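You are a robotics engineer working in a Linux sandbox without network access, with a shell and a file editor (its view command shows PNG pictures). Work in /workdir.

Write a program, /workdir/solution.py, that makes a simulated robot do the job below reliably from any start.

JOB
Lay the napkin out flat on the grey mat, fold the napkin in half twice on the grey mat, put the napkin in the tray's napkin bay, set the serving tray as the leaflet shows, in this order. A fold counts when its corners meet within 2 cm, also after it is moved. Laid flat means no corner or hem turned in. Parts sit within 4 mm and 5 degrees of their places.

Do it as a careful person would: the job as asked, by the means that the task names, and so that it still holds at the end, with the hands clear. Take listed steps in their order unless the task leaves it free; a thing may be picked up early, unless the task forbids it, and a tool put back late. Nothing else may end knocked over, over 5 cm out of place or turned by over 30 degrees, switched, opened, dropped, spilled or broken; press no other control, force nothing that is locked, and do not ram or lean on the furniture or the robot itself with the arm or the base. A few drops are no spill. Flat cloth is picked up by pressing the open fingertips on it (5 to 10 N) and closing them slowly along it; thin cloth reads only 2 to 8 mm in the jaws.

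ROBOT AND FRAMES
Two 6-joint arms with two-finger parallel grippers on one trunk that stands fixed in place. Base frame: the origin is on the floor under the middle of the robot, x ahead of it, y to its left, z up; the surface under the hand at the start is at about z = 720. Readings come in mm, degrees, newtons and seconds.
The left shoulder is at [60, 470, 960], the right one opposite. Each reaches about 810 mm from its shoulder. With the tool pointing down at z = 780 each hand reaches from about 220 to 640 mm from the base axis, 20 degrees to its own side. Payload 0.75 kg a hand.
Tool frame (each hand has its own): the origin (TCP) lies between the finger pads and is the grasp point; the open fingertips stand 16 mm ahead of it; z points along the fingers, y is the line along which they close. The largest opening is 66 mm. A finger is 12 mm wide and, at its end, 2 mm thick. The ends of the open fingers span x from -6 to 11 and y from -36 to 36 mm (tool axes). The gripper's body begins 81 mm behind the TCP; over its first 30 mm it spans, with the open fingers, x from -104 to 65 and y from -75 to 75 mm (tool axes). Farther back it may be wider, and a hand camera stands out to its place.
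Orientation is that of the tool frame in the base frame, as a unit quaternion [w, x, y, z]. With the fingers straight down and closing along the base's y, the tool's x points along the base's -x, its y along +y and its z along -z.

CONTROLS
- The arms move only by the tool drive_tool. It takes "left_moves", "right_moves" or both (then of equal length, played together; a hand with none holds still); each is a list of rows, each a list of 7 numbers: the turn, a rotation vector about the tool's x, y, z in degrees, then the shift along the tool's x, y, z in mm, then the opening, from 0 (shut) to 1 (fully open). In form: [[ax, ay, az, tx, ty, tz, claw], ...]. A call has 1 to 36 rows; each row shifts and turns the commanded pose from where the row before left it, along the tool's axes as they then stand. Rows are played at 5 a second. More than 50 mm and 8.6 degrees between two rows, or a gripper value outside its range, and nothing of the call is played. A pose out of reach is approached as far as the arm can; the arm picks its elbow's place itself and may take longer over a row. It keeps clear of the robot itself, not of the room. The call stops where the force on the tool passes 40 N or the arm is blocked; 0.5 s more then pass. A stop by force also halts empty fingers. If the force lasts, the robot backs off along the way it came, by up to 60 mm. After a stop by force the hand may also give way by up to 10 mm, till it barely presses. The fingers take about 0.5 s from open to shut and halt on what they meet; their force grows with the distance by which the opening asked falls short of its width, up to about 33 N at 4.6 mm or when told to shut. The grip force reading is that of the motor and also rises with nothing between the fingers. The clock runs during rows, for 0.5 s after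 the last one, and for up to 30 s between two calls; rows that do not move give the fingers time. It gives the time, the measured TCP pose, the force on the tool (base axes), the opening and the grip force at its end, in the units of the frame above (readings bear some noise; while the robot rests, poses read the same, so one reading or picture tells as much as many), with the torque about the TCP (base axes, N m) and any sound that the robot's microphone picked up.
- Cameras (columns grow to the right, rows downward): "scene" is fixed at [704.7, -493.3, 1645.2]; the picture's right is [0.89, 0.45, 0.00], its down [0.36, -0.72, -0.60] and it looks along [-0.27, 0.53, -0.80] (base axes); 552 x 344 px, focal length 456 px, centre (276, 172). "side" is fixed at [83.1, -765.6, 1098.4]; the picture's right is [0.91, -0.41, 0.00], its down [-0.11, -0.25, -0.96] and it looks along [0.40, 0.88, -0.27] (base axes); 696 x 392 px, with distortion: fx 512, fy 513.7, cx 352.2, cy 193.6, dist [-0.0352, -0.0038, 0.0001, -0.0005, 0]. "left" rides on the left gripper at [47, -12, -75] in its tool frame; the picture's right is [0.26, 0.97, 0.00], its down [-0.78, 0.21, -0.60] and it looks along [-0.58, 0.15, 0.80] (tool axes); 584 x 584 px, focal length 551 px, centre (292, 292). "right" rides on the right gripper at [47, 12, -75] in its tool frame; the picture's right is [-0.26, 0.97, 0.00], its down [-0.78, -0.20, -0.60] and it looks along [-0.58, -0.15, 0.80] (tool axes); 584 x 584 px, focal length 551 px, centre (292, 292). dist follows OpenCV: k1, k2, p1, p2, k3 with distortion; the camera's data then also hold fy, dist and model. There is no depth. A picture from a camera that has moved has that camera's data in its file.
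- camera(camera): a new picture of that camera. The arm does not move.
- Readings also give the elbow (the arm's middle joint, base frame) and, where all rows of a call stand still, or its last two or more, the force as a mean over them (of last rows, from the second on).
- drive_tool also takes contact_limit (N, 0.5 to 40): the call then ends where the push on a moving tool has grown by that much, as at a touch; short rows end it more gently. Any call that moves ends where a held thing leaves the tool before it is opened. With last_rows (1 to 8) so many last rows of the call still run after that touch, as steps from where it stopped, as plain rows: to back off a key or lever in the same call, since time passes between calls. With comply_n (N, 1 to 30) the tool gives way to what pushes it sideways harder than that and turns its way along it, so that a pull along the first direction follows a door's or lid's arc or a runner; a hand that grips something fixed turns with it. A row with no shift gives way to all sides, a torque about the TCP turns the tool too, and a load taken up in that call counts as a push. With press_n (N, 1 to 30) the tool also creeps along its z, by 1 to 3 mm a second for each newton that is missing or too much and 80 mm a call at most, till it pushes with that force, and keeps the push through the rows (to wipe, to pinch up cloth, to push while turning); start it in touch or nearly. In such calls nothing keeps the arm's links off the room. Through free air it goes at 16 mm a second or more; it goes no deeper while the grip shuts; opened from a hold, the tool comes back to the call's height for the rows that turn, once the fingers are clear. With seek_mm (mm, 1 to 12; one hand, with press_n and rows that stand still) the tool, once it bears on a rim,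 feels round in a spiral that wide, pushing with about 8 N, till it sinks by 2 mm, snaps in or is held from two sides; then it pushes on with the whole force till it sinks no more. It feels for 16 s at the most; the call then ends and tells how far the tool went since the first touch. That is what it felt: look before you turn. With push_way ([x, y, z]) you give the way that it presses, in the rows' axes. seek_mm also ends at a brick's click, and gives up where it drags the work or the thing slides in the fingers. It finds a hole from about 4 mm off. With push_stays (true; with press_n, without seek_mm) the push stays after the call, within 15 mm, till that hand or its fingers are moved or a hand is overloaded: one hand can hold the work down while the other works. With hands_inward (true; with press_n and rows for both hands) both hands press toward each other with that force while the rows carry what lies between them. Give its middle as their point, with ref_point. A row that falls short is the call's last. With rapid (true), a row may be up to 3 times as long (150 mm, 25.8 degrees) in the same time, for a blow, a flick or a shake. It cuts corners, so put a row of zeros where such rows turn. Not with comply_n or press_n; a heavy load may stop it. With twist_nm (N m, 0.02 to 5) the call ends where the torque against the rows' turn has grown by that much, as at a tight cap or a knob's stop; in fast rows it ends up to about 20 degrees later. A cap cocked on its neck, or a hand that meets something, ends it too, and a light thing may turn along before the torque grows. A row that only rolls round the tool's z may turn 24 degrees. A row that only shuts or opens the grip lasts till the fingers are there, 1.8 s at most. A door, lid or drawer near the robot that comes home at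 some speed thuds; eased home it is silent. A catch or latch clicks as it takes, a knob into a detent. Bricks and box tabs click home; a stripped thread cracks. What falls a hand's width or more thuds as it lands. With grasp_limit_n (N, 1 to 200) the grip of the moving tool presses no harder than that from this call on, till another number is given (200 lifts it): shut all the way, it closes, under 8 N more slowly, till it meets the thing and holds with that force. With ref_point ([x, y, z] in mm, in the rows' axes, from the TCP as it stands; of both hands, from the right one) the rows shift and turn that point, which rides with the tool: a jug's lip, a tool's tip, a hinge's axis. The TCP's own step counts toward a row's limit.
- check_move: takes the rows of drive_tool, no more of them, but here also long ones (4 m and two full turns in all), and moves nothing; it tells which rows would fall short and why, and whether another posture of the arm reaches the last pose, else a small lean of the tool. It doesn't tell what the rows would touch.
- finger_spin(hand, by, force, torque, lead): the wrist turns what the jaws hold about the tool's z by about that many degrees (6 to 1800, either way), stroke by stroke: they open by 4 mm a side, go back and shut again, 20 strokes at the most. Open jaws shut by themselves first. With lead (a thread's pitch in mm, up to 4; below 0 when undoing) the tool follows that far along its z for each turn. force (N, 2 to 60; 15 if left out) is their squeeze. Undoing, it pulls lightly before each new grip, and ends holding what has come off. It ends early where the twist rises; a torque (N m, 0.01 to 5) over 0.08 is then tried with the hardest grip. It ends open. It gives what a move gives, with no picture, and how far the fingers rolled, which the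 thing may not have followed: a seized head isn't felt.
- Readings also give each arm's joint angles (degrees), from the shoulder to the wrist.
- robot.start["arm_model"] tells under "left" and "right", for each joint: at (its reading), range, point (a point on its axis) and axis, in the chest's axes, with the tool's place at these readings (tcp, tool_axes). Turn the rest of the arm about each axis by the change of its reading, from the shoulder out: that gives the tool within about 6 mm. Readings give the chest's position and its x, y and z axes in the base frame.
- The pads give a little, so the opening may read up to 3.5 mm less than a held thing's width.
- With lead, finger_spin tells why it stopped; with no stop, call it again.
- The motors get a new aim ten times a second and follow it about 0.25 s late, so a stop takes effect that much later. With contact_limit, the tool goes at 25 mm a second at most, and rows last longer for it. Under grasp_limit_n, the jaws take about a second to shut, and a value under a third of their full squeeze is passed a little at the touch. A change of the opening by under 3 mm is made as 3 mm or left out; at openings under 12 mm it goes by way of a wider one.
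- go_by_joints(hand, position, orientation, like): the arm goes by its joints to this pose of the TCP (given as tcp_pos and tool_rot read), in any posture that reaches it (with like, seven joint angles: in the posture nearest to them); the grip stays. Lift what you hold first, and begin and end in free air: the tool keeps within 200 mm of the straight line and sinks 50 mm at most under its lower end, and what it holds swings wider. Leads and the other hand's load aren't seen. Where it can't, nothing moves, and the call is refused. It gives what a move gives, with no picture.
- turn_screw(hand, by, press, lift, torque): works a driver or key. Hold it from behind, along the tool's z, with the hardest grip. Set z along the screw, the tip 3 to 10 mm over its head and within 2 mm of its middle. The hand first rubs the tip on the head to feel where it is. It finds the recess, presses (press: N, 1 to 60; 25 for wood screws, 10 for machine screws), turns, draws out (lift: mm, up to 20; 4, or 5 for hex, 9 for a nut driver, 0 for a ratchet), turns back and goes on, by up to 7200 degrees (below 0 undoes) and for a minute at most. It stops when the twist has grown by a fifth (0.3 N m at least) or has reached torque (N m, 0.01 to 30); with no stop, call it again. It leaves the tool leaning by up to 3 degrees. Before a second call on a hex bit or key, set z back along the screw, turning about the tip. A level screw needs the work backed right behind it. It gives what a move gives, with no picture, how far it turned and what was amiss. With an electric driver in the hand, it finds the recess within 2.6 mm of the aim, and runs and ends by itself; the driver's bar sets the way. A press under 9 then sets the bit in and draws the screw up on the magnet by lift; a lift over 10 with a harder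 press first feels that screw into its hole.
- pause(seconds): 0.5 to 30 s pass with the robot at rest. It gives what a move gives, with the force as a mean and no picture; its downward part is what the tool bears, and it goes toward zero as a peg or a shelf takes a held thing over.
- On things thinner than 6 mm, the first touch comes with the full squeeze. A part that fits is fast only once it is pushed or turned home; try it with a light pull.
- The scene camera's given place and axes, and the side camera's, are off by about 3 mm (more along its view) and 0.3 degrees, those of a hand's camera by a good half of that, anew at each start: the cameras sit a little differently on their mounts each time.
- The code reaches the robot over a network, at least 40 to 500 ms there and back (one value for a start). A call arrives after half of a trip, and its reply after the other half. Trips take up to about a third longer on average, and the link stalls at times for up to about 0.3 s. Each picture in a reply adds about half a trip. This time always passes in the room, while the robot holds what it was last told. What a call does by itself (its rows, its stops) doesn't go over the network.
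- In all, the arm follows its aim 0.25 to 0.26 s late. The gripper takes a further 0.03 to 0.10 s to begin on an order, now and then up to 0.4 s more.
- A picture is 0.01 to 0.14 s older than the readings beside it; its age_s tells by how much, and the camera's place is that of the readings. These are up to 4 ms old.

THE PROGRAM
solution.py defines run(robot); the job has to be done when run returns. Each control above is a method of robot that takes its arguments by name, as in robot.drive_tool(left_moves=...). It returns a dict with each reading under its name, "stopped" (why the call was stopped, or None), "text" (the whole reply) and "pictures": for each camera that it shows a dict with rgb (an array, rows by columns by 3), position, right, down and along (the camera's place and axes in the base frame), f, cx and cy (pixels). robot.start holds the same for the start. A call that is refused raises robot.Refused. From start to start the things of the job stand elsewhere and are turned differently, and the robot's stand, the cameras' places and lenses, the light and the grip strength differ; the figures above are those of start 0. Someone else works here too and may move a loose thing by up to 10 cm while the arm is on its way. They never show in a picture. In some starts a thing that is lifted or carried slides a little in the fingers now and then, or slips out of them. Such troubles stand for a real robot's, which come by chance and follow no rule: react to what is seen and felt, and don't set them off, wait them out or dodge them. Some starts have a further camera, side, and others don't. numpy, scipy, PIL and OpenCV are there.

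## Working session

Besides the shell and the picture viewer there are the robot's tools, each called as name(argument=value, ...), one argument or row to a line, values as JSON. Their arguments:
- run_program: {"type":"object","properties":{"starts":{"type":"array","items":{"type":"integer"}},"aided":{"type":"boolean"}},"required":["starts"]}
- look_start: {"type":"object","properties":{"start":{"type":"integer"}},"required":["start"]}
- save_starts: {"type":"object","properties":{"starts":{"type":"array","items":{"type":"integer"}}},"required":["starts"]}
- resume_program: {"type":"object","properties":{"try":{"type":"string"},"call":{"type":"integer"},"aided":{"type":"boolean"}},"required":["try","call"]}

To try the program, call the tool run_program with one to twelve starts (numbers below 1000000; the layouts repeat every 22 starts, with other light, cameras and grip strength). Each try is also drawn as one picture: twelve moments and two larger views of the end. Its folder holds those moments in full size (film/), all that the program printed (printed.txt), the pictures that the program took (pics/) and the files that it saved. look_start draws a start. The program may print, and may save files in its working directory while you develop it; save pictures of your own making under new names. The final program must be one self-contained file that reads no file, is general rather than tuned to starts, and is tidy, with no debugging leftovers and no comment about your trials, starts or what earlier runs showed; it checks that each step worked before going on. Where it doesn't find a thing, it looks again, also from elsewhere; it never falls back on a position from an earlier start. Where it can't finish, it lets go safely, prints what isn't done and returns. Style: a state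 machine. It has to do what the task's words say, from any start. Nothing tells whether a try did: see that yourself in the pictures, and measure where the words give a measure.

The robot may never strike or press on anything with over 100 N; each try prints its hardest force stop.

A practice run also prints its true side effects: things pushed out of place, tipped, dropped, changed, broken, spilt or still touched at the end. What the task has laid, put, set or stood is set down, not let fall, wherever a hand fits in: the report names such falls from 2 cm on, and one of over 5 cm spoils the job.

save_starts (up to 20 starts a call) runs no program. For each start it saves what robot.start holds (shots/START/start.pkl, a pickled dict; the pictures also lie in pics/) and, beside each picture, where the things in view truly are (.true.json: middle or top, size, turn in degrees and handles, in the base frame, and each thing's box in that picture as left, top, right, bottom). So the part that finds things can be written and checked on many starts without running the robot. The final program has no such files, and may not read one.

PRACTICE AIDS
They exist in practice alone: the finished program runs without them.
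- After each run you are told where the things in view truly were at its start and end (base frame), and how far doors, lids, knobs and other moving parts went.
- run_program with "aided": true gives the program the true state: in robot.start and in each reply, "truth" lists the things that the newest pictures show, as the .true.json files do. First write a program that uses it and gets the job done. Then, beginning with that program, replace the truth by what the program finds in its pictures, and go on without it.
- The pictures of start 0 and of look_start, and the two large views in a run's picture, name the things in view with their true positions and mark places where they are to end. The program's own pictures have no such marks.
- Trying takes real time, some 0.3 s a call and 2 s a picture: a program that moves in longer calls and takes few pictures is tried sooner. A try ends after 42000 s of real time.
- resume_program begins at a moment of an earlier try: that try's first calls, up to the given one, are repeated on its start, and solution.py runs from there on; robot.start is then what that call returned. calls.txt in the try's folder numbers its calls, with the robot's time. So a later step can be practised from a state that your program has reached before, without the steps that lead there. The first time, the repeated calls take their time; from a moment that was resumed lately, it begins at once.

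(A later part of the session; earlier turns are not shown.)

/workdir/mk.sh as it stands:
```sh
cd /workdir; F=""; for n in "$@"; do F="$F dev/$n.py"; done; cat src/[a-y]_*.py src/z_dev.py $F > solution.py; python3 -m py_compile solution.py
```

```bash
cd /workdir; cat src/f_cloth.py
```

```text
# ------------------------------------------------------ handling the napkin

CLOTH = TABLE + 1       # where the fingertips meet flat cloth


class NapkinSteps:
    """The states that take the napkin from a heap to the tray's bay. Each returns the next one."""

    def look_down(self, spot, height=500.0, level=CLOTH, beyond=None, arm=None):
        """See the lying napkin from above, all of it or what lies to the left of beyond."""
        arm, spot, views = arm or self.left, at(spot, TABLE), []
        for _ in range(4):
            self.body.go(arm, arm.overlooking(spot, height), speed=230)
            _D.tag = 'down'  #D
            views.append(self.body.view(arm))
            napkin = Lying(views, level)
            hidden = napkin.hidden[napkin.hidden[:, 1] > (-np.inf if beyond is None else beyond)]
            if len(hidden) < 6:
                break
            spot = at(hidden[np.argmin(norm(hidden - np.median(hidden, 0)))], TABLE)
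        self.napkin_place = napkin.frame.middle
        nap('   seen', False); log('   views', len(views), 'share', round(napkin.share, 2), 'size', napkin.frame.size, 'yaw', round(napkin.frame.yaw, 1), 'at', napkin.frame.middle[:2])  #D
        return napkin

    def look_round(self, arm, grip, level, distance):
        """See the lower end of the hanging napkin from three sides."""
        target = at(grip, level)
        stops = {angle: arm.sighting(target - heading(arm.azimuth(target) + angle) * distance, target)
                 for angle in range(-80, 81, 5)}
        stops = {angle: stop for angle, stop in stops.items() if stop and (90 if level > 1000 else 240) < stop[0][0] < 560}
        if not stops:
            raise Trouble("the hanging napkin cannot be looked at")
        least, most = min(stops) + 40, max(stops) - 40
        middle = np.clip(0, least, most) if least < most else (least + most) / 2
        views = []
        for angle in (middle - 40, middle, middle + 40):
            self.body.go(arm, stops[min(stops, key=lambda other: abs(other - angle))], speed=240)
            _D.tag = 'round!'  #D
            views.append(self.body.view(arm))
        hanging = Hanging(views, grip)
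        nap('   hang', False); log('   grip', grip, 'tip', hanging.tip, hanging.sure)  #D
        return hanging

    def rest(self, arm):
        return arm.aim((260, 300 * arm.side, 1050), 30, opening=JAW)

    def lift_napkin(self):
        """Take hold of the napkin anywhere, however it lies."""
        body, left = self.body, self.left
        body.go(self.right, self.rest(self.right), speed=230)
        napkin = self.look_down(self.napkin_place, 420, TABLE + 25)
        in_bay = self.bay.margin(napkin.points) > 45
        spots = napkin.points[in_bay | (self.tray.margin(napkin.points) < -45)]
        if not len(spots):
            spots = napkin.points
        spot = spots[np.argmax(napkin.depth(spots) - 0.3 * norm(spots - napkin.points.mean(0)))]
        floor = BAY_FLOOR if self.bay.margin(spot) > 0 else TRAY_TOP if self.tray.margin(spot) > 0 else TABLE
        R = left.standing(at(spot, floor), left.azimuth(spot))
        if napkin.share < 0.4:
            grip = at(spot, floor + 46)
            body.go(left, (grip - R[:, 2] * 90, R, JAW), speed=230)
            body.go(left, (grip, R, JAW), speed=120)
            body.grip(left, 0, 2)
        if not left.holds:
            body.grip(left, JAW)
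            body.pinch(left, at(spot, floor + 1), R, 56, within=8)
        body.go(left, left.aim(at(spot, TABLE + 270), 40))
        return "pass_tip"

    def pass_tip(self):
        """Let the napkin hang from one hand, and take its lowest tip, a corner, with the other."""
        body = self.body
        holder = self.left if self.left.holds else self.right
        taker, side = body.other(holder), holder.side
        high = np.array([320.0, 130.0 * side, 1400.0])
        body.move({holder: [holder.aim(high, 80)], taker: [self.rest(taker)]})
        hanging = self.look_round(taker, holder.place, 1100, 340)
        if hanging.tip[2] < 1070:
            body.go(holder, holder.aim(high + UP * min(170, 1090 - hanging.tip[2]), 90))
            hanging = self.look_round(taker, holder.place, 1110, 340)
        spot = hanging.tip + np.clip(hanging.section(15)[0] - hanging.tip, -8, 15) * [0.7, 0.7, 1]
        R = taker.aim(spot, 155)[1]
        self.close_on(taker, spot - R[:, 2] * 8, R, R[:, 2] * 70 + 10 * UP)
        length, low, high = holder.place[2] - taker.place[2], taker.place, np.array([340.0, 40.0 * side, 1410.0])
        body.move({holder: [holder.aim(low + length * np.array([0, 0.65 * side, 0.4]), 60),
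                            holder.aim(high + length * np.array([0, 0.6 * side, -0.55]), 50)],
                   taker: [taker.aim(low + [0, -20 * side, 40], 110), taker.aim(high, 90)]})
        body.grip(holder, JAW)
        body.go(holder, holder.aim(holder.place + [-30, 100 * side, -60], 50))
        return "take_hem" if taker is self.right else "pass_tip"

    def close_on(self, arm, grip, R, way):
        """Come along a way to hanging cloth and close on it."""
        self.body.go(arm, (grip - way, R, JAW))
        _D.tag = 'near!'; self.body.view(arm)  #D
        self.body.go(arm, (grip - unit(way) * 10, R, JAW), speed=120)
        self.body.settle(arm, grip, tries=1)
        _D.tag = 'at!'; self.body.view(arm)  #D
        self.body.grip(arm, 0, 2)
        show(arm, '   closed')  #D
        if not arm.holds:
            self.body.go(arm, (grip - way, R, JAW))
            raise Trouble("the fingers missed the hanging napkin")

    def take_hem(self):
        """With one corner in the right hand, take a hem a little above the opposite corner."""
        left, right = self.left, self.right
        self.body.go(right, right.aim((340, 40, 1410), 90))
        hanging = self.look_round(left, right.place, right.place[2] - 490, 290)
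        if right.place[2] - hanging.tip[2] < 1.25 * NAPKIN:
            return "pass_tip"
        middle, half = hanging.section(60)
        options = []
        for hem in (middle + half, middle - half):
            for off in range(-40, 41, 10):
                for lean in (80, 70, 60):
                    yaw = bearing(middle - hem) + off
                    grip, R = hem + heading(yaw) * 5, facing(yaw, lean)
                    if left.reaches(grip, R) and left.reaches(grip - R[:, 2] * 80, R):
                        awkward = max(0, abs(wrap(yaw - left.azimuth(grip))) - 30)
                        options.append((abs(off) + 0.5 * (80 - lean) + 0.6 * awkward, grip, R))
        if not options:
            raise Trouble("no hem of the hanging napkin is within reach")
        _, grip, R = min(options, key=lambda option: option[0])
        log('   section', middle, half, 'grip', grip, 'yaw', round(bearing(R[:, 2])))  #D
        self.close_on(left, grip, R, R[:, 2] * 80)
        return "lay_double"

    def lay_double(self):
        """Lay the napkin down doubled on a slant, which leaves a neighbour of the held corner bare."""
        body, left, right = self.body, self.left, self.right
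        chord = min(norm(left.place - right.place), 456)
        radius = 765 + np.clip(0.75 * (self.mat.middle[1] - 520), -120, 0)
        lefts, rights = [left.aim((400, 420, 1020), 40, -90)], [right.aim((360, 80, 1250), 70)]
        for azimuth, height, slack in ((72, 315, 0), (68.5, 265, 0), (61, 140, 0), (57, 45, 36)):
            way = heading(azimuth)
            lefts.append(left.aim(at(right.shoulder + way * (radius + chord - slack), TABLE + height), 0, azimuth - 180))
            rights.append(right.aim(at(right.shoulder + way * radius, TABLE + max(height, 180)), 70))
        body.go_both(lefts[:2], rights[:2], speed=170)
        body.wait(0.5)
        nap('hung')  #D
        body.go_both(lefts[2:], rights[2:], speed=130)
        if not left.holds or not right.holds:
            raise Trouble("the napkin slipped from a hand")
        self.bare_side = bearing(left.tips - right.tips) + 95
        body.grip(left, JAW, 2)
        body.go(left, left.aim(left.place + [0, 30, 120]))
        return "take_neighbour"

    def take_neighbour(self):
        body, left, right = self.body, self.left, self.right
        napkin = self.look_down(right.tips + heading(self.bare_side - 50) * 290, 400, beyond=np.inf)
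        corner, hems, cut = napkin.corner(self.bare_side)
        held, free = sorted(hems, key=lambda hem: -hem @ unit(right.tips - corner))
        log('   corner', corner, 'cut', round(cut), 'apart', round(norm(corner - right.tips)), 'held', round(bearing(held)), round(bearing(right.tips - corner)))  #D
        if cut > 14 or abs(norm(corner - right.tips) - NAPKIN) > 40 or held @ unit(at(right.tips - corner, 0)) < 0.93:
            raise Trouble("no neighbouring corner lies bare")
        spot = corner + free * 32 + held * 12
        body.pinch(left, spot, left.standing(spot, bearing(held)), 40, within=4)
        body.go(left, left.aim(left.place + 80 * UP + 20 * held, 0, bearing(held)), speed=120)
        return "lay_flat"

    def lay_flat(self):
        """Hold the napkin up by two neighbouring corners and draw it down toward the robot."""
        body, left, right = self.body, self.left, self.right
        far, near = np.array([620.0, 55.0, 1120.0]), np.array([268.0, 165.0, 790.0])
        back = unit(at(far - near, 0))
        across = np.cross(UP, back)

        def pair(p, lean, roll, drop=0.0):
            return (left.aim(p + across * 340 - drop * UP, 0, bearing(-across)), right.aim(p, lean, right.azimuth(p) + roll))

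        high = pair(far + 10 * UP, 70, 0)
        body.go_both([left.aim((520, 450, 1080), 0, -100), high[0]], [right.aim((500, 120, 1100), 70), high[1]], speed=170)
        body.wait(1.5)
        nap('curtain')  #D
        body.go_both(*zip(pair(far - back * 30 - 8 * UP, 70, 0), pair(far - back * 200 - 170 * UP, 55, 25),
                          pair(near, 35, 50, 30)), speed=150)
        nap('laid')  #D
        body.drive({arm: [(*arm.command, opening) for opening in (33, JAW)] for arm in body.arms})
        body.go_both([left.aim(left.place + 130 * UP)], [right.aim(right.place + [0, -30, 130], 45)])
        body.go(right, self.rest(right), speed=230)
        self.napkin_place = near + (back + across) * NAPKIN / 2
        return "spread"

    def clear_edge(self):
        """From this y on, the mat is clear of the tray."""
        return max(self.mat.corners[:, 1].min(), self.tray.corners[:, 1].max() + 10)

    def slide_to(self, napkin, middle, yaw, grasp):
        """Slide the lying napkin by its point grasp, given in its own frame."""
        frame = napkin.frame
        goal = Frame(middle, yaw, frame.size)
        self.body.slide(self.left, frame.place(*grasp, CLOTH), goal.place(*grasp, CLOTH), frame.yaw + 90, yaw - frame.yaw)
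        self.napkin_place = goal.middle

    def spread(self):
        """Slide the napkin onto the mat and draw it smooth."""
        middle = np.array([self.mat.middle[0] / 2 + 240, self.clear_edge() + NAPKIN / 2 + 25])
        for _ in range(5):
            napkin = self.look_down(self.napkin_place)
            frame = napkin.frame
            if napkin.share < 0.8:
                raise Trouble("the napkin does not lie open")
            clear = min(self.mat.margin(napkin.outline).min(), -self.tray.margin(napkin.outline).max())
            if clear < 8 or abs(frame.yaw) > 12:
                self.slide_to(napkin, middle, 0.0, (0, frame.size[1] / 2 - 35))
                continue
            corners = napkin.corners()
            sides = norm(corners - np.roll(corners, 1, 0))
            cuts = [napkin.corner(frame.yaw + angle)[2] for angle in (-135, -45, 45, 135)]
            log('   sides', sides, 'cuts', np.round(cuts))  #D
            if napkin.share > 0.93 and max(cuts) < 16 and sides.min() > NAPKIN - 18:
                self.flat = napkin
                return "hand_over_hem"
            if max(cuts) >= 16:
                break
            axis = int(np.argmin(frame.size))
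            grasp = np.eye(2)[axis] * (frame.size[axis] / 2 - 35)
            self.slide_to(napkin, frame.place(*np.eye(2)[axis] * 25), frame.yaw, grasp)
        raise Trouble("the napkin does not lie flat")

    def hand_over_hem(self):
        """Pinch the middle of the right hem and give it, doubled, to the right hand."""
        body, left, right = self.body, self.left, self.right
        corners = self.flat.corners()
        middles = corners[:2].mean(0), corners[2:].mean(0)
        crease = unit(middles[1] - middles[0])
        yaw = bearing(crease)
        self.stripe = self.flat.stripes(middles[1] - crease * 40, [yaw - 90])[0]
        spot = middles[0] + crease * 14 + heading(yaw - 90) * O('bias_r', 0)
        body.pinch(left, spot, left.standing(spot, yaw - 180, 15), 36)
        nap('pinched')  #D
        meeting = next(p for p in middles[0] - np.outer(range(0, 500, 2), crease) if norm((p - right.shoulder)[:2]) < 750)
        raised, R = at(meeting, TABLE + 126), left.pose[1]
        grip, level, _ = right.pointing(raised - 22 * UP, yaw, 72)
        body.go_both([left.poised(at(middles[0], TABLE + 40), R), left.poised(at(meeting, TABLE + 42), R),
                      left.poised(raised, facing(yaw - 180, 35))],
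                     [(grip - level[:, 2] * gap, level, JAW) for gap in (150, 120, 90)], speed=110)
        body.settle(left, raised - left.pose[1][:, 2] * TIP, tries=1)
        self.close_on(right, left.tips - 20 * UP - level[:, 2] * 3, level, level[:, 2] * 85)
        body.grip(left, 40, 2)
        body.go(left, (left.place + crease * 40 + 60 * UP, None, JAW))
        self.crease = crease
        return "take_other_hem"

    def take_other_hem(self):
        """Pinch the middle of the left hem, which the stripes mark exactly."""
        left, right = self.left, self.right
        napkin = self.look_down(right.tips + self.crease * 290, beyond=right.tips[1] + 260)
        yaw = bearing(self.crease)
        far, near = (napkin.corner(yaw + angle)[0] for angle in (-40, 40))
        along, spot = unit(far - near), (far + near) / 2
        crease = np.cross(UP, along)
        log('   corners', far, near, round(norm(far - near)))  #D
        if abs(norm(far - near) - NAPKIN) > 40:
            raise Trouble("the left hem does not lie open")
        hem = napkin.outline[np.abs((napkin.outline - spot) @ along) < 18]
        spot = spot + crease * np.percentile((hem - spot) @ crease, 85)
        stripe = napkin.stripes(spot - crease * 30, [bearing(along)])[0]
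        log('   stripe', round(np.angle(self.stripe / stripe) / (2 * np.pi) * CHECK, 1), round(abs(stripe), 3), round(abs(self.stripe), 3))  #D
        spot = spot - crease * 16 + along * O('bias_l', 0)
        self.body.pinch(left, spot, left.standing(spot, bearing(crease)), 36)
        nap('pinched')  #D
        return "fold_first"

    def fold_first(self):
        """Lift the napkin by its middle line and draw it down taut, so that the halves lie on each other."""
        body, left, right = self.body, self.left, self.right
        far, near = right.within_reach(570, 762), right.within_reach(300, 705)
        way = unit(near - far)
        crease, span = np.cross(way, UP), NAPKIN - 36

        def pair(share, height):
            grip = at(far + (near - far) * share, TABLE + max(height + 12, 55))
            spot = at(grip + crease * np.sqrt(span ** 2 - (grip[2] + 10 - TABLE - height) ** 2), TABLE + height)
            return left.poised(spot, facing(bearing(crease), 0, -O('pitch1', 0))), right.pointing(grip, bearing(crease), 72)

        body.go_both(*zip(pair(0.25, 130), pair(0.0, 205)), speed=130)
        body.wait(1.0)
        nap('hang1')  #D
        body.go_both(*zip(*[pair(*key) for key in O('lay1', ((0.05, 172), (0.25, 148), (0.55, 118), (0.8, 70), (1.0, 14)))]), speed=O('speed1', 100))
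        nap('laid1')  #D
        if not left.holds or not right.holds:
            raise Trouble("the napkin slipped from a hand")
        body.grip(right, 30, 2)
        body.go(right, (right.place - right.pose[1][:, 2] * 70 + 30 * UP, right.pose[1], None), speed=150)
        body.go(right, self.rest(right), speed=230)
        body.let_go(left, way * 15)
        self.napkin_place = near + crease * NAPKIN / 2 - way * NAPKIN / 4
        return "settle_strip"

    def settle_strip(self):
        """Slide the folded strip wholly onto the mat and check its shape."""
        middle = np.array([self.mat.middle[0] / 2 + 200, self.clear_edge() + NAPKIN / 2 + 25])
        for _ in range(3):
            napkin = self.look_down(self.napkin_place, 480)
            frame = napkin.frame
            if abs(frame.size[0] - NAPKIN / 2) > 40 or abs(frame.size[1] - NAPKIN) > 40:
                break
            if min(self.mat.margin(napkin.outline).min(), -self.tray.margin(napkin.outline).max()) > 8:
                self.strip = napkin
                return "fold_second"
            self.slide_to(napkin, middle, 0.0, (20, frame.size[1] / 2 - 45))
        raise Trouble("the first fold is not straight")

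    def fold_second(self):
        """Pinch the strip's middle, lift it and draw it down taut toward the tray."""
        body, left = self.body, self.left
        corners = self.strip.corners()
        along = unit(corners[2] - corners[1])
        across = np.cross(along, UP)
        spot = corners[1:3].mean(0) - across * NAPKIN / 4
        drift = -along * O('drift', 0)
        body.pinch(left, spot + along * O('bias2', 0) - drift / 2, left.standing(spot, bearing(across)), JAW, drift=drift)
        nap('pinched')  #D
        end = np.array([np.clip(self.bay.middle[0], self.mat.corners[:, 0].min() + 125, 520), self.clear_edge() + 35, TABLE])
        back = heading(90)

        def stop(run, height, pitch):
            return left.poised(end + back * run + UP * height, facing(0, 0, pitch))

        body.go(left, left.poised(at(spot, TABLE + 100), left.pose[1]), left.poised(at(spot, TABLE + 215), left.pose[1]),
                stop(370, 215, 0), speed=110)
        body.wait(0.5)
        nap('hang2')  #D
        body.go(left, *[stop(*key) for key in O('lay2', ((340, 170, 10), (250, 145, 20), (140, 120, 25), (60, 70, 25), (0, 14, 10)))], speed=90)
        if not left.holds:
            raise Trouble("the napkin slipped from the hand")
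        body.let_go(left, -back * 15)
        self.napkin_place = end + back * NAPKIN / 4
        return "check_square"

    def check_square(self):
        napkin = self.look_down(self.napkin_place, 400)
        return None
```

```bash
cd /workdir; cat src/h_job.py src/z_dev.py dev/main.py; cat tools/dry.py; cat tools/tag.py; cat tools/mont.py; cat tools/geo.py
```

```text
# ------------------------------------------------------------------ the job

# For each pair of survey pictures and each hand: place, lean and yaw.
SURVEY = [(((300, 330, 1080), -10, -30), ((230, -280, 1050), -5, 10)),
          (((250, 170, 1060), 0, 10), ((330, -330, 1020), -15, 60)),
          (((430, 330, 980), -15, -95), ((260, -170, 940), 5, -20)),
          (((330, 110, 940), 15, -40), ((470, -330, 960), 0, 110)),
          (((300, 420, 1150), -15, -5), ((300, -40, 1030), 5, 20)),
          (((480, 380, 1200), -25, 100), ((380, -60, 930), 25, 70)),
          (((400, 30, 960), 20, 0), ((300, -400, 1000), 0, 30)),
          (((480, 120, 1000), 10, -130), ((380, -330, 900), 15, 40))]


class Job(NapkinSteps):
    """The state machine."""

    def __init__(self, body):
        self.body, self.left, self.right = body, body.left, body.right
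        self.tray = self.mat = self.napkin_place = None
        self.troubles = 0

    @property
    def bay(self):
        return Frame(self.tray.place(-40, 0), self.tray.yaw, (232, 250))

    def survey(self):
        """Look at the table from many sides, calibrate the arms by it and find the tray and the mat."""
        body, views = self.body, []
        for left, right in SURVEY:
            body.go_both([self.left.aim(*left, JAW)], [self.right.aim(*right, JAW)], speed=240)
            views += [body.view(arm) for arm in body.arms]
        miss, rays = calibrate(body.arms, views)
        if miss > 0.6 or min(rays) < 100:
            raise Trouble("the hands' pictures do not fit together")
        self.tray, self.mat = find_tray(views), find_mat(views)
        self.napkin_place = Lying(views, TABLE + 25).frame.middle
        return "lift_napkin"

    def recover(self):
        """After a trouble with the napkin, go on from whichever hand still holds it."""
        body, left, right = self.body, self.left, self.right
        holder = right if right.holds else left if left.holds else None
        for arm in body.arms:
            if arm is not holder:
                body.grip(arm, JAW, 2)
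                body.go(arm, arm.aim(at(arm.place + [0, 60 * arm.side, 0], max(arm.place[2], TABLE + 200)), 40))
        if holder is None:
            return "lift_napkin"
        body.go(holder, holder.aim(at(holder.place, max(holder.place[2], TABLE + 300)), 70))
        return "take_hem" if holder is right else "pass_tip"

    def run(self, state="survey"):
        while state and self.troubles <= O('troubles', 2):
            _D.state = state; _D.tag = ''; save_state(self, state); log(f'== {state} t={_D.now} real={time.time() - _D.t0:.0f}')  #D
            if state == O('until', None) and _D.calls > _D.begun: return  #D
            try:
                state = getattr(self, state)()
            except Trouble as trouble:
                print(f"{state}: {trouble}")
                log('!!', state, trouble)  #D
                self.troubles += 1
                state = "recover" if self.tray else "survey"


# ==== development only ====
import pickle, time, os, io, json, traceback
np.set_printoptions(suppress=True, precision=1, linewidth=220)
class _D: n = 0; truth = {}; t0 = time.time(); now = 0; last = None; tag = ''; calls = 0; variant = 0; opt = {}; state = ''
class _Spy:
    def __init__(s, robot):
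        s._r = robot; s.start = robot.start; s.Refused = robot.Refused; _D.last = robot.start; _D.t0 = time.time()
        for t in robot.start.get('truth') or []: _D.truth[t['name']] = t
    def __getattr__(s, name):
        f = getattr(s._r, name)
        def call(**kw):
            _D.calls += 1; r = f(**kw)
            for t in r.get('truth') or []: _D.truth[t['name']] = t
            if 'time' in r: _D.now = r['time']; _D.last = r
            open('text.txt','a').write(f'--- {_D.calls} {name} {[(k,len(v) if isinstance(v,list) else v) for k,v in kw.items()]}\n'+r.get('text','')+'\n')
            for k in r:
                if 'out of reach' in k: log('   SHORT', k[:10], r[k])
            if r.get('stopped'): log('   STOP', name, r['stopped'][:110])
            if name == 'camera':
                p = dict(r['pictures'][kw['camera']])
                p.update(cam=kw['camera'], tag=_D.tag, state=_D.state, truth=r.get('truth'), calls=_D.calls, cal={a.name: (a.offsets, a.mount) for a in _D.body.arms},
                         read={k: v for k, v in _D.last.items() if k not in ('pictures', 'text', 'truth', 'arm_model')})
                pickle.dump(p, open(f'p{_D.n:03d}.pkl', 'wb')); _D.n += 1
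            return r
        return call
def log(*a):
    with open('log.txt', 'a') as f: print(f'[{_D.calls}]', *a, file=f)
def dev_body(robot):
    if 'arm_model' not in robot.start: robot.start['arm_model'] = pickle.load(open('/workdir/shots/0/start.pkl', 'rb'))['arm_model']
    _D.body = Body(_Spy(robot)); return _D.body
def show(arm, tag=''):
    p = arm.place; lean, yaw, side = arm.stance(*arm.pose); yaw += arm.azimuth(p)
    log(tag, arm.name, p, f'lean {lean:.1f} side {side:.1f} yaw {yaw:.1f} w {arm.width}', 'F', arm.force)
def pic(b, cam, tag=''):
    _D.tag = tag; v = b.view(cam); _D.tag = ''; return v
def corners(): return np.array(_D.truth['napkin']['own_corners'], float)
def nap(tag='', look=True):
    if not _D.truth: return
    if look: pic(_D.body, 'scene', tag)
    t = _D.truth.get('napkin')
    if t: log(tag, 'NAP', corners().astype(int).tolist(), 'open', t['lies_open'], 'top', t['top_z'])
def start_no(): return int(os.getcwd().split('start')[-1].split('_')[0])
class _P(pickle.Pickler):
    def persistent_id(s, o):
        if isinstance(o, Arm): return ('arm', o.name)
        if isinstance(o, Body): return ('body',)
        if globals().get(type(o).__name__) is type(o) and type(o).__module__ == Arm.__module__: return ('obj', type(o).__name__, o.__dict__)
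class _U(pickle.Unpickler):
    def persistent_load(s, k):
        if k[0] == 'arm': return getattr(_D.body, k[1])
        if k[0] == 'body': return _D.body
        o = object.__new__(globals()[k[1]]); o.__dict__.update(k[2]); return o
def save_state(job, name):
    arms = [(a.offsets, a.mount, a.command, a.opening, a.lag) for a in _D.body.arms]
    _P(open(f's{_D.calls:04d}_{name}.pkl', 'wb')).dump((name, _D.calls, arms, {k: v for k, v in job.__dict__.items()}, _D.truth))
def load_state(job, path):
    name, _D.calls, arms, d, truth = _U(open(path, 'rb')).load(); job.__dict__.update(d); _D.truth = {**truth, **_D.truth}
    for a, v in zip(_D.body.arms, arms): a.offsets, a.mount, a.command, a.opening, a.lag = v
    return name
def order():
    """options of this run; resumed runs take theirs in turn from the queue"""
    plan = json.load(open('/workdir/plan.json')); opt = dict(plan.get('all', {}))
    if 'arm_model' not in _D.first or plan.get('dry'):
        for n, o in enumerate(plan['queue']):
            if o['start'] != start_no(): continue
            try: os.mkdir(f'/workdir/var/{n}'); opt.update(o); break
            except FileExistsError: pass
    return opt
def O(key, default): return _D.opt.get(key, default)
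def run(robot):
    _D.first = dict(robot.start); _D.opt = order(); job = Job(dev_body(robot)); state = 'survey'
    if 'state' in _D.opt: state = load_state(job, _D.opt['state']); state = O('begin', state); job.troubles = 0
    _D.begun = _D.calls; log('options', _D.opt)
    try: job.run(state)
    except Exception: log(traceback.format_exc()); print(traceback.format_exc()[-600:])
    log(f'== end t={_D.now} real={time.time() - _D.t0:.0f}')
"""dry.py RUN[:start] PICINDEX : run solution.py on a kinematic dummy from the state of that picture"""
import sys,os,tempfile,runpy;sys.path.insert(0,'/workdir/tools')
from geo import *
S=lib();p=pics(sys.argv[1])[int(sys.argv[2])];no=rundir(sys.argv[1]).split('start')[-1]
class Fake:
    class Refused(Exception): pass
    def __init__(s):
        s.st=dict(p['read']); s.st['truth']=p['truth'] or []; s.start=dict(s.st); s.start['arm_model']=load(0)['arm_model']
        s.arms={n:S.Arm(n,s.start) for n in('left','right')}; s.pose={n:a.read_pose for n,a in s.arms.items()}
    def rep(s): return dict(s.st,stopped=None,text='')
    def drive_tool(s,**kw):
        for n,a in s.arms.items():
            P,R=s.pose[n]; q=np.array(s.st[n+'_joint angles'])[a.MOVING]
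            for r in kw.get(n+'_moves',[]):
                P=P+R@r[3:6]; R=R@S.turn(r[:3]); s.st[n+'_grip_width']=max(r[6]*66,1.2)
                if not a.reaches(P,R,0): print('  dry: unreachable',n,P,a.solve(P,R))
                q2=a.solve(P,R,q)
                if q2 is not None:
                    if abs(q2-q).max()>30: print('  dry: jump',n,q,q2)
                    q=q2
            s.pose[n]=(P,R); x,y,z,w=Rot.from_matrix(R).as_quat()
            s.st.update({n+'_tcp_pos':P,n+'_tool_rot':[w,x,y,z],n+'_joint angles':np.insert(q,2,0)})
        s.st['time']+=0.5+0.2*len(kw.get('left_moves',kw.get('right_moves')))
        return s.rep()
    def pause(s,seconds): return s.rep()
    def camera(s,camera): return dict(pictures={camera:{k:p[k] for k in('rgb','position','right','down','along','f','cx','cy')}},truth=p['truth'],text='')
d=tempfile.mkdtemp(suffix='_start'+no); os.chdir(d)
runpy.run_path('/workdir/solution.py')['run'](Fake())
"""tag.py "[runs]" "[tags]" N box cols : pictures by tag; scene crops, hand pictures as top views"""
import sys;sys.path.insert(0,'/workdir/tools')
from geo import *
S=lib();ims=[];tags=eval(sys.argv[2]);N=int(sys.argv[3]);box=eval(sys.argv[4])
for r in eval(sys.argv[1]):
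    P=pics(str(r))
    for tag in tags:
        tag,k=tag if isinstance(tag,tuple) else (tag,-1)
        Q=[p for p in P if p['tag']==tag]
        if not Q or k>=len(Q): ims.append(np.zeros((N,N,3),np.uint8)); continue
        p=Q[k]
        if p['cam'] in('scene','side'):
            v=mkview(S,p);u=v.project(np.array([[x,y,z] for x in box[:2] for y in box[2:] for z in (720,800)]));c=(u.min(0)+u.max(0))/2;w=np.ptp(u,axis=0).max()*0.85
            k=N/w; im=cv2.warpAffine(p['rgb'],np.array([[k,0,N/2-k*c[0]],[0,k,N/2-k*c[1]]]),(N,N),flags=cv2.INTER_CUBIC)
            n=tr(p,'napkin')
            for j,q in enumerate(v.project(np.array(n['own_corners'])) if n else []):
                q=((q-c)*k+N/2).astype(int);cv2.circle(im,tuple(map(int,q)),3,(0,255,255),1)
        elif tag.endswith('!'): im=cv2.resize(marked(S,p),(N,N),interpolation=cv2.INTER_AREA)
        else: im=cv2.resize(topview(S,p,box,(box[1]-box[0])/N),(N,N))
        im=im.copy();cv2.putText(im,f"{r} {p['tag']}",(3,N-6),0,0.5,(255,255,0),1);ims.append(im)
mont(ims,int(sys.argv[5]) if len(sys.argv)>5 else len(tags),'/workdir/view/m.png')
import pickle,numpy as np,cv2,sys
def load(s): return pickle.load(open(f'/workdir/shots/{s}/start.pkl','rb'))
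def mont(ims,cols,path,scale=1):
    h=max(i.shape[0] for i in ims);w=max(i.shape[1] for i in ims)
    rows=(len(ims)+cols-1)//cols
    M=np.zeros((rows*h,cols*w,3),np.uint8)
    for k,i in enumerate(ims):
        M[k//cols*h:k//cols*h+i.shape[0],k%cols*w:k%cols*w+i.shape[1]]=i
    if scale!=1: M=cv2.resize(M,None,fx=scale,fy=scale,interpolation=cv2.INTER_AREA if scale<1 else cv2.INTER_CUBIC)
    cv2.imwrite(path,M[...,::-1])
def lab(i,t):
    i=i.copy();cv2.putText(i,str(t),(5,20),0,0.7,(255,255,0),2);return i
import json,glob
def truth(s):
    T={}
    for f in sorted(glob.glob(f'/workdir/shots/{s}/pics/*.true.json')):
        for x in json.load(open(f))['things']: T[x['name']]=x
    return T
def rundir(n):
    n=str(n).split(':');return sorted(glob.glob(f'/workdir/runs/{int(n[0]):03d}_start'+(n[1] if len(n)>1 else '*')))[0]
def pics(n): return [pickle.load(open(f,'rb')) for f in sorted(glob.glob(rundir(n)+'/p[0-9]*.pkl'))]
import sys;sys.path.insert(0,'/workdir/tools')
from mont import *
from scipy.spatial.transform import Rotation as Rot
from scipy.optimize import least_squares
np.set_printoptions(suppress=True,precision=2,linewidth=200)
def camR(p):
    R=np.array([p['right'],p['down'],p['along']]).T
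    u,_,vt=np.linalg.svd(R); return u@vt
def proj(p,X,R=None,C=None):
    R=camR(p) if R is None else R; C=p['position'] if C is None else C
    c=(np.atleast_2d(X)-C)@R
    x=c[:,:2]/c[:,2:]
    if 'dist' in p:
        k=p['dist'];r2=(x**2).sum(1,keepdims=True);x=x*(1+k[0]*r2+k[1]*r2**2)
    return x*[p['f'],p.get('fy',p['f'])]+[p['cx'],p['cy']]
def circ(c,r,n=40):
    a=np.linspace(0,2*np.pi,n);return np.c_[c[0]+r*np.cos(a),c[1]+r*np.sin(a),np.full(n,c[2])]
def trayT(t):
    a=np.radians(t['yaw']+90);R=np.array([[np.cos(a),-np.sin(a),0],[np.sin(a),np.cos(a),0],[0,0,1]])
    return lambda X:np.atleast_2d(X)@R.T+[t['centre'][0],t['centre'][1],0]
def draw(im,p,X,col=(0,255,255),R=None,C=None,s=1):
    R_=camR(p) if R is None else R; C_=p['position'] if C is None else C
    if (((X-C_)@R_)[:,2]<10).any(): return
    u=proj(p,X,R,C)
    cv2.polylines(im,[np.round((u*s-0.5)*16).astype(np.int32)],False,col,1,cv2.LINE_AA,4)
def overlay(p,T,R=None,C=None):
    im=p['rgb'].copy();f=trayT(T['serving tray'])
    rect=np.array([[-165,-135,740],[165,-135,740],[165,135,740],[-165,135,740],[-165,-135,740.]])
    for i in range(4): draw(im,p,f(np.linspace(rect[i],rect[i+1],2)),R=R,C=C)
    for k,r,z in [('salt pot',22,766),('oregano pot',22,766),('pepper pot',22,766),('oil cruet',11,815),('blue lid',22,728),('green lid',22,728),('black lid',22,728),('yellow stopper',11.5,744)]:
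        draw(im,p,circ([*T[k]['centre'][:2],z],r),R=R,C=C)
    return im
def ortho(p,x0,x1,y0,y1,z,res=1.0,f=None,R=None,C=None):
    xs=np.arange(x1,x0,-res);ys=np.arange(y1,y0,-res)
    X=np.stack([*np.meshgrid(xs,ys,indexing='ij'),np.full((len(xs),len(ys)),float(z))],-1).reshape(-1,3)
    if f: X=f(X)
    u=(proj(p,X,R,C)-0.5).reshape(len(xs),len(ys),2).astype(np.float32)
    return cv2.remap(p['rgb'],u[...,0],u[...,1],cv2.INTER_CUBIC)
def grid(im,x1,y1,res,step=50):
    im=im.copy()
    for x in np.arange(np.floor(x1/step)*step,x1-im.shape[0]*res,-step):
        r=int((x1-x)/res);cv2.line(im,(0,r),(12,r),(0,255,255),1);cv2.putText(im,str(int(x)),(14,r+4),0,0.4,(0,255,255),1)
    for y in np.arange(np.floor(y1/step)*step,y1-im.shape[1]*res,-step):
        r=int((y1-y)/res);cv2.line(im,(r,0),(r,12),(0,255,255),1);cv2.putText(im,str(int(y)),(r-10,24),0,0.4,(0,255,255),1)
    return im
import types
def lib():
    m=types.ModuleType('lib'); src=''.join(open(f).read() for f in sorted(glob.glob('/workdir/src/[a-y]_*.py')))
    exec(compile(src,'lib','exec'),m.__dict__); return m
_model=load(0)['arm_model']
def mkview(S,p):
    arm=None
    if p['cam'] in('left','right'):
        st=dict(p['read']);st['arm_model']=_model
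        arm=S.Arm(p['cam'],st)
        if 'cal' in p: arm.offsets,arm.mount=p['cal'][p['cam']]
    return S.View(p['cam'],p,arm)
def tr(p,name):
    for t in p['truth'] or []:
        if t['name']==name: return t
def marked(S,p):
    v=mkview(S,p);im=p['rgb'].copy();n=tr(p,'napkin')
    if n:
        for k,u in enumerate(v.project(np.array(n['own_corners']))):
            if abs(u).max()<3000:
                cv2.circle(im,tuple(int(x) for x in u),6,(0,255,255),1);cv2.putText(im,str(k),(int(u[0])+7,int(u[1])),0,0.5,(0,255,255),1)
    return im
def vortho(v,x0,x1,y0,y1,z=721,res=1.0):
    xs=np.arange(x1,x0,-res);ys=np.arange(y1,y0,-res)
    X=np.stack([*np.meshgrid(xs,ys,indexing='ij'),np.full((len(xs),len(ys)),float(z))],-1)
    u=v.project(X).astype(np.float32)
    return cv2.remap(v.rgb,u[...,0],u[...,1],cv2.INTER_CUBIC)
def topview(S,p,box=(250,750,0,600),res=1.0):
    im=grid(vortho(mkview(S,p),*box,721,res),box[1],box[3],res);n=tr(p,'napkin')
    if n:
        for k,c in enumerate(n['own_corners']):
            u=(int((box[3]-c[1])/res),int((box[1]-c[0])/res));cv2.circle(im,u,4,(0,255,255),1);cv2.putText(im,str(k),(u[0]+5,u[1]),0,0.5,(0,255,255),1)
    return im
import re
def survey(S,s,run=101):
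    P=pics(f'{run}:{s}'); txt=open(rundir(f'{run}:{s}')+'/printed.txt').read(); L=[l for l in txt.splitlines() if l.startswith('[')]
    cal={n:[np.array(json.loads(x)) for x in re.findall(r'\[.*?\]',l)] for n,l in zip(('left','right'),L)}
    T={}
    for p in P:
        p['cal']=cal
        for t in p['truth']: T[t['name']]=t
    return [mkview(S,p) for p in P if p['cam']!='scene'],T
```

```bash
cd /workdir; echo '{"all":{"troubles":2},"queue":[]}' > plan.json; rm -rf var; mkdir var; sh mk.sh main; cat go.sh; ls runs | tail -3
```

```text
cd /workdir; export DRY=1; sh mk.sh lib1 lib2 $1; rm -rf var; mkdir var
for i in $(seq 1 ${4:-1}); do python3 tools/dry.py $2 $3 2>&1 | grep -i -e 'dry:' -e error -e Trouble -e 'solution.py", line' | cut -c1-200 | head -8; done; rm -rf var; mkdir var
101_start7
101_start8
101_start9
```

run_program(
  starts=[0,3,10],
  aided=true,
)

```text
start 0: the program ran to its end; ended at 130 s after 69 calls; force stops 0; side effects: table napkin is still touched; picture: runs/102_start0/film.png
truly, at the start (base frame, mm): napkin middle [333.0, 119.0, 747.0], its own corners [[267.0, 235.0, 727.0], [263.0, 62.0, 727.0], [325.0, 111.0, 797.0], [442.0, 194.0, 727.0]], 21% lying open; grey mat top [468.0, 520.0, 720.0], turned -90.0 degrees; serving tray middle [363.0, 120.0, 730.0], turned -102.0 degrees; oil cruet middle [547.0, -129.0, 767.0], turned -163.0 degrees; yellow stopper middle [545.0, -200.0, 733.0], turned -137.0 degrees; salt pot middle [290.0, -90.0, 743.0], turned 93.0 degrees; blue lid middle [442.0, -228.0, 732.0], turned -61.0 degrees; oregano pot middle [417.0, -126.0, 743.0], turned -5.0 degrees; green lid middle [299.0, -188.0, 732.0], turned -81.0 degrees; pepper pot middle [219.0, -120.0, 743.0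], turned 157.0 degrees; black lid middle [228.0, -198.0, 732.0], turned -110.0 degrees; caper jar middle [393.0, -375.0, 753.0], turned -90.0 degrees; olive oil tin middle [262.0, -375.0, 740.0], turned 0.0 degrees; sea salt box middle [483.0, -370.0, 740.0], turned -86.0 degrees; tray leaflet middle [732.0, -8.0, 853.0], turned -90.0 degrees
truly, at the end (base frame, mm): napkin middle [337.0, 108.0, 1310.0], its own corners [[276.0, 107.0, 1197.0], [322.0, 95.0, 1141.0], [308.0, 145.0, 1401.0], [345.0, 150.0, 1212.0]], 9% lying open; grey mat top [468.0, 520.0, 720.0], turned -90.0 degrees; tray's napkin bay top [324.0, 128.0, 726.0], turned -102.0 degrees; serving tray middle [363.0, 120.0, 730.0], turned -102.0 degrees; oil cruet middle [547.0, -129.0, 767.0], turned -163.0 degrees; yellow stopper middle [545.0, -200.0, 733.0], turned -137.0 degrees; salt pot middle [290.0, -90.0, 743.0], turned 93.0 degrees; blue lid middle [442.0, -228.0, 732.0], turned -61.0 degrees; oregano pot middle [417.0, -126.0, 743.0], turned -5.0 degrees; green lid middle [299.0, -188.0, 732.0], turned -81.0 degrees; pepper pot middle [219.0, -120.0, 743.0], turned 157.0 degrees; black lid middle [228.0, -198.0, 732.0], turned -110.0 degrees
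truly, parts that move: brown carton left bottom flap turns from 90 (shut) to 0 (open) degrees: 0 at the start, 0 to 0 on the way, 0 at the end; brown carton left wall turns from 90 (shut) to 0 (open) degrees: 2 at the start, 2 to 2 on the way, 2 at the end; brown carton left top flap turns from 90 (shut) to 0 (open) degrees: 0 at the start, 0 to 0 on the way, 0 at the end
pass_tip: an arm did not get where it was sent
pass_tip: an arm did not get where it was sent
pass_tip: an arm did not get where it was sent

start 3: the program ran to its end; ended at 132 s after 69 calls; force stops 0; side effects: table napkin is still touched; picture: runs/102_start3/film.png
truly, at the start (base frame, mm): napkin middle [459.0, -83.0, 747.0], its own corners [[380.0, 24.0, 727.0], [396.0, -148.0, 727.0], [452.0, -93.0, 797.0], [559.0, 3.0, 727.0]], 21% lying open; grey mat top [568.0, 320.0, 720.0], turned -90.0 degrees; tray's napkin bay top [449.0, -75.0, 726.0], turned -96.0 degrees; serving tray middle [489.0, -79.0, 730.0], turned -96.0 degrees; oil cruet middle [654.0, -321.0, 767.0], turned 137.0 degrees; yellow stopper middle [579.0, -370.0, 733.0], turned 22.0 degrees; salt pot middle [600.0, -454.0, 743.0], turned -26.0 degrees; blue lid middle [311.0, -444.0, 732.0], turned -86.0 degrees; oregano pot middle [478.0, -413.0, 743.0], turned -38.0 degrees; green lid middle [394.0, -305.0, 732.0], turned 136.0 degrees; pepper pot middle [315.0, -332.0, 743.0], turned -85.0 degrees; black lid middle [547.0, -304.0, 732.0], turned 19.0 degrees; olive oil tin middle [362.0, -575.0, 740.0], turned 0.0 degrees; caper jar middle [493.0, -575.0, 753.0], turned -90.0 degrees; sea salt box middle [583.0, -570.0, 740.0], turned -86.0 degrees
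truly, at the end (base frame, mm): napkin middle [329.0, 119.0, 1319.0], its own corners [[276.0, 211.0, 1240.0], [298.0, 58.0, 1175.0], [435.0, 119.0, 1277.0], [311.0, 175.0, 1242.0]], 11% lying open; grey mat top [568.0, 320.0, 720.0], turned -90.0 degrees; tray's napkin bay top [449.0, -75.0, 726.0], turned -96.0 degrees; serving tray middle [489.0, -79.0, 730.0], turned -96.0 degrees; oil cruet middle [654.0, -321.0, 767.0], turned 137.0 degrees; yellow stopper middle [579.0, -370.0, 733.0], turned 22.0 degrees; salt pot middle [600.0, -454.0, 743.0], turned -26.0 degrees; blue lid middle [311.0, -444.0, 732.0], turned -86.0 degrees; oregano pot middle [478.0, -413.0, 743.0], turned -38.0 degrees; green lid middle [394.0, -305.0, 732.0], turned 136.0 degrees; pepper pot middle [315.0, -332.0, 743.0], turned -85.0 degrees; black lid middle [547.0, -304.0, 732.0], turned 19.0 degrees
truly, parts that move: brown carton left wall turns from 90 (shut) to 0 (open) degrees: 2 at the start, 2 to 2 on the way, 2 at the end
pass_tip: an arm did not get where it was sent
pass_tip: an arm did not get where it was sent
pass_tip: an arm did not get where it was sent

start 10: the program ran to its end; ended at 201 s after 113 calls; force stops 0; side effects: table napkin is still touched; picture: runs/102_start10/film.png
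truly, at the start (base frame, mm): napkin middle [393.0, 200.0, 747.0], its own corners [[318.0, 310.0, 727.0], [327.0, 138.0, 727.0], [386.0, 191.0, 797.0], [496.0, 282.0, 727.0]], 21% lying open; grey mat top [518.0, 570.0, 720.0], turned -90.0 degrees; tray's napkin bay top [384.0, 209.0, 726.0], turned -98.0 degrees; serving tray middle [423.0, 203.0, 730.0], turned -98.0 degrees; oil cruet middle [350.0, -143.0, 767.0], turned 151.0 degrees; yellow stopper middle [411.0, -47.0, 733.0], turned -2.0 degrees; salt pot middle [269.0, -73.0, 743.0], turned 100.0 degrees; blue lid middle [573.0, -166.0, 732.0], turned -26.0 degrees; oregano pot middle [427.0, -177.0, 743.0], turned 14.0 degrees; green lid middle [478.0, -9.0, 732.0], turned 55.0 degrees; pepper pot middle [255.0, -151.0, 743.0], turned -120.0 degrees; black lid middle [566.0, -64.0, 732.0], turned -8.0 degrees; brown carton back wall middle [368.0, -665.0, 731.0], turned to 178.0 degrees (shut 90.0, open 0.0); brown carton back top flap middle [454.0, -665.0, 731.0], turned to 0.0 degrees (shut 90.0, open 0.0); brown carton right wall middle [368.0, -700.0, 724.0], turned to 2.0 degrees (shut 90.0, open 0.0); brown carton back bottom flap middle [281.0, -665.0, 731.0], turned to 0.0 degrees (shut 90.0, open 0.0)
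truly, at the end (base frame, mm): napkin middle [550.0, 357.0, 755.0], its own corners [[459.0, 453.0, 721.0], [478.0, 175.0, 916.0], [365.0, 408.0, 726.0], [709.0, 549.0, 721.0]], 49% lying open; grey mat top [518.0, 570.0, 720.0], turned -90.0 degrees; tray's napkin bay top [384.0, 209.0, 726.0], turned -98.0 degrees; serving tray middle [423.0, 203.0, 730.0], turned -98.0 degrees; oil cruet middle [350.0, -143.0, 767.0], turned 151.0 degrees; yellow stopper middle [411.0, -47.0, 733.0], turned -2.0 degrees; salt pot middle [269.0, -73.0, 743.0], turned 100.0 degrees; blue lid middle [573.0, -166.0, 732.0], turned -26.0 degrees; oregano pot middle [427.0, -177.0, 743.0], turned 14.0 degrees; green lid middle [478.0, -9.0, 732.0], turned 55.0 degrees; pepper pot middle [255.0, -151.0, 743.0], turned -120.0 degrees; black lid middle [566.0, -64.0, 732.0], turned -8.0 degrees; tray leaflet middle [766.0, 28.0, 853.0], turned -89.0 degrees
truly, parts that move: brown carton back wall turns from 90 (shut) to 0 (open) degrees: 178 at the start, 178 to 178 on the way, 178 at the end; brown carton back top flap turns from 90 (shut) to 0 (open) degrees: 0 at the start, 0 to 0 on the way, 0 at the end; brown carton right wall turns from 90 (shut) to 0 (open) degrees: 2 at the start, 2 to 2 on the way, 2 at the end; brown carton back bottom flap turns from 90 (shut) to 0 (open) degrees: 0 at the start, 0 to 0 on the way, 0 at the end; brown carton left bottom flap turns from 90 (shut) to 0 (open) degrees: 0 at the start, 0 to 0 on the way, 0 at the end; brown carton left wall turns from 90 (shut) to 0 (open) degrees: 2 at the start, 2 to 2 on the way, 2 at the end; brown carton front bottom flap turns from 90 (shut) to 0 (open) degrees: 0 at the start, 0 to 0 on the way, 0 at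 the end; brown carton left top flap turns from 90 (shut) to 0 (open) degrees: 0 at the start, 0 to 0 on the way, 0 at the end
pass_tip: the fingers missed the hanging napkin
take_neighbour: no neighbouring corner lies bare
take_neighbour: no neighbouring corner lies bare
```

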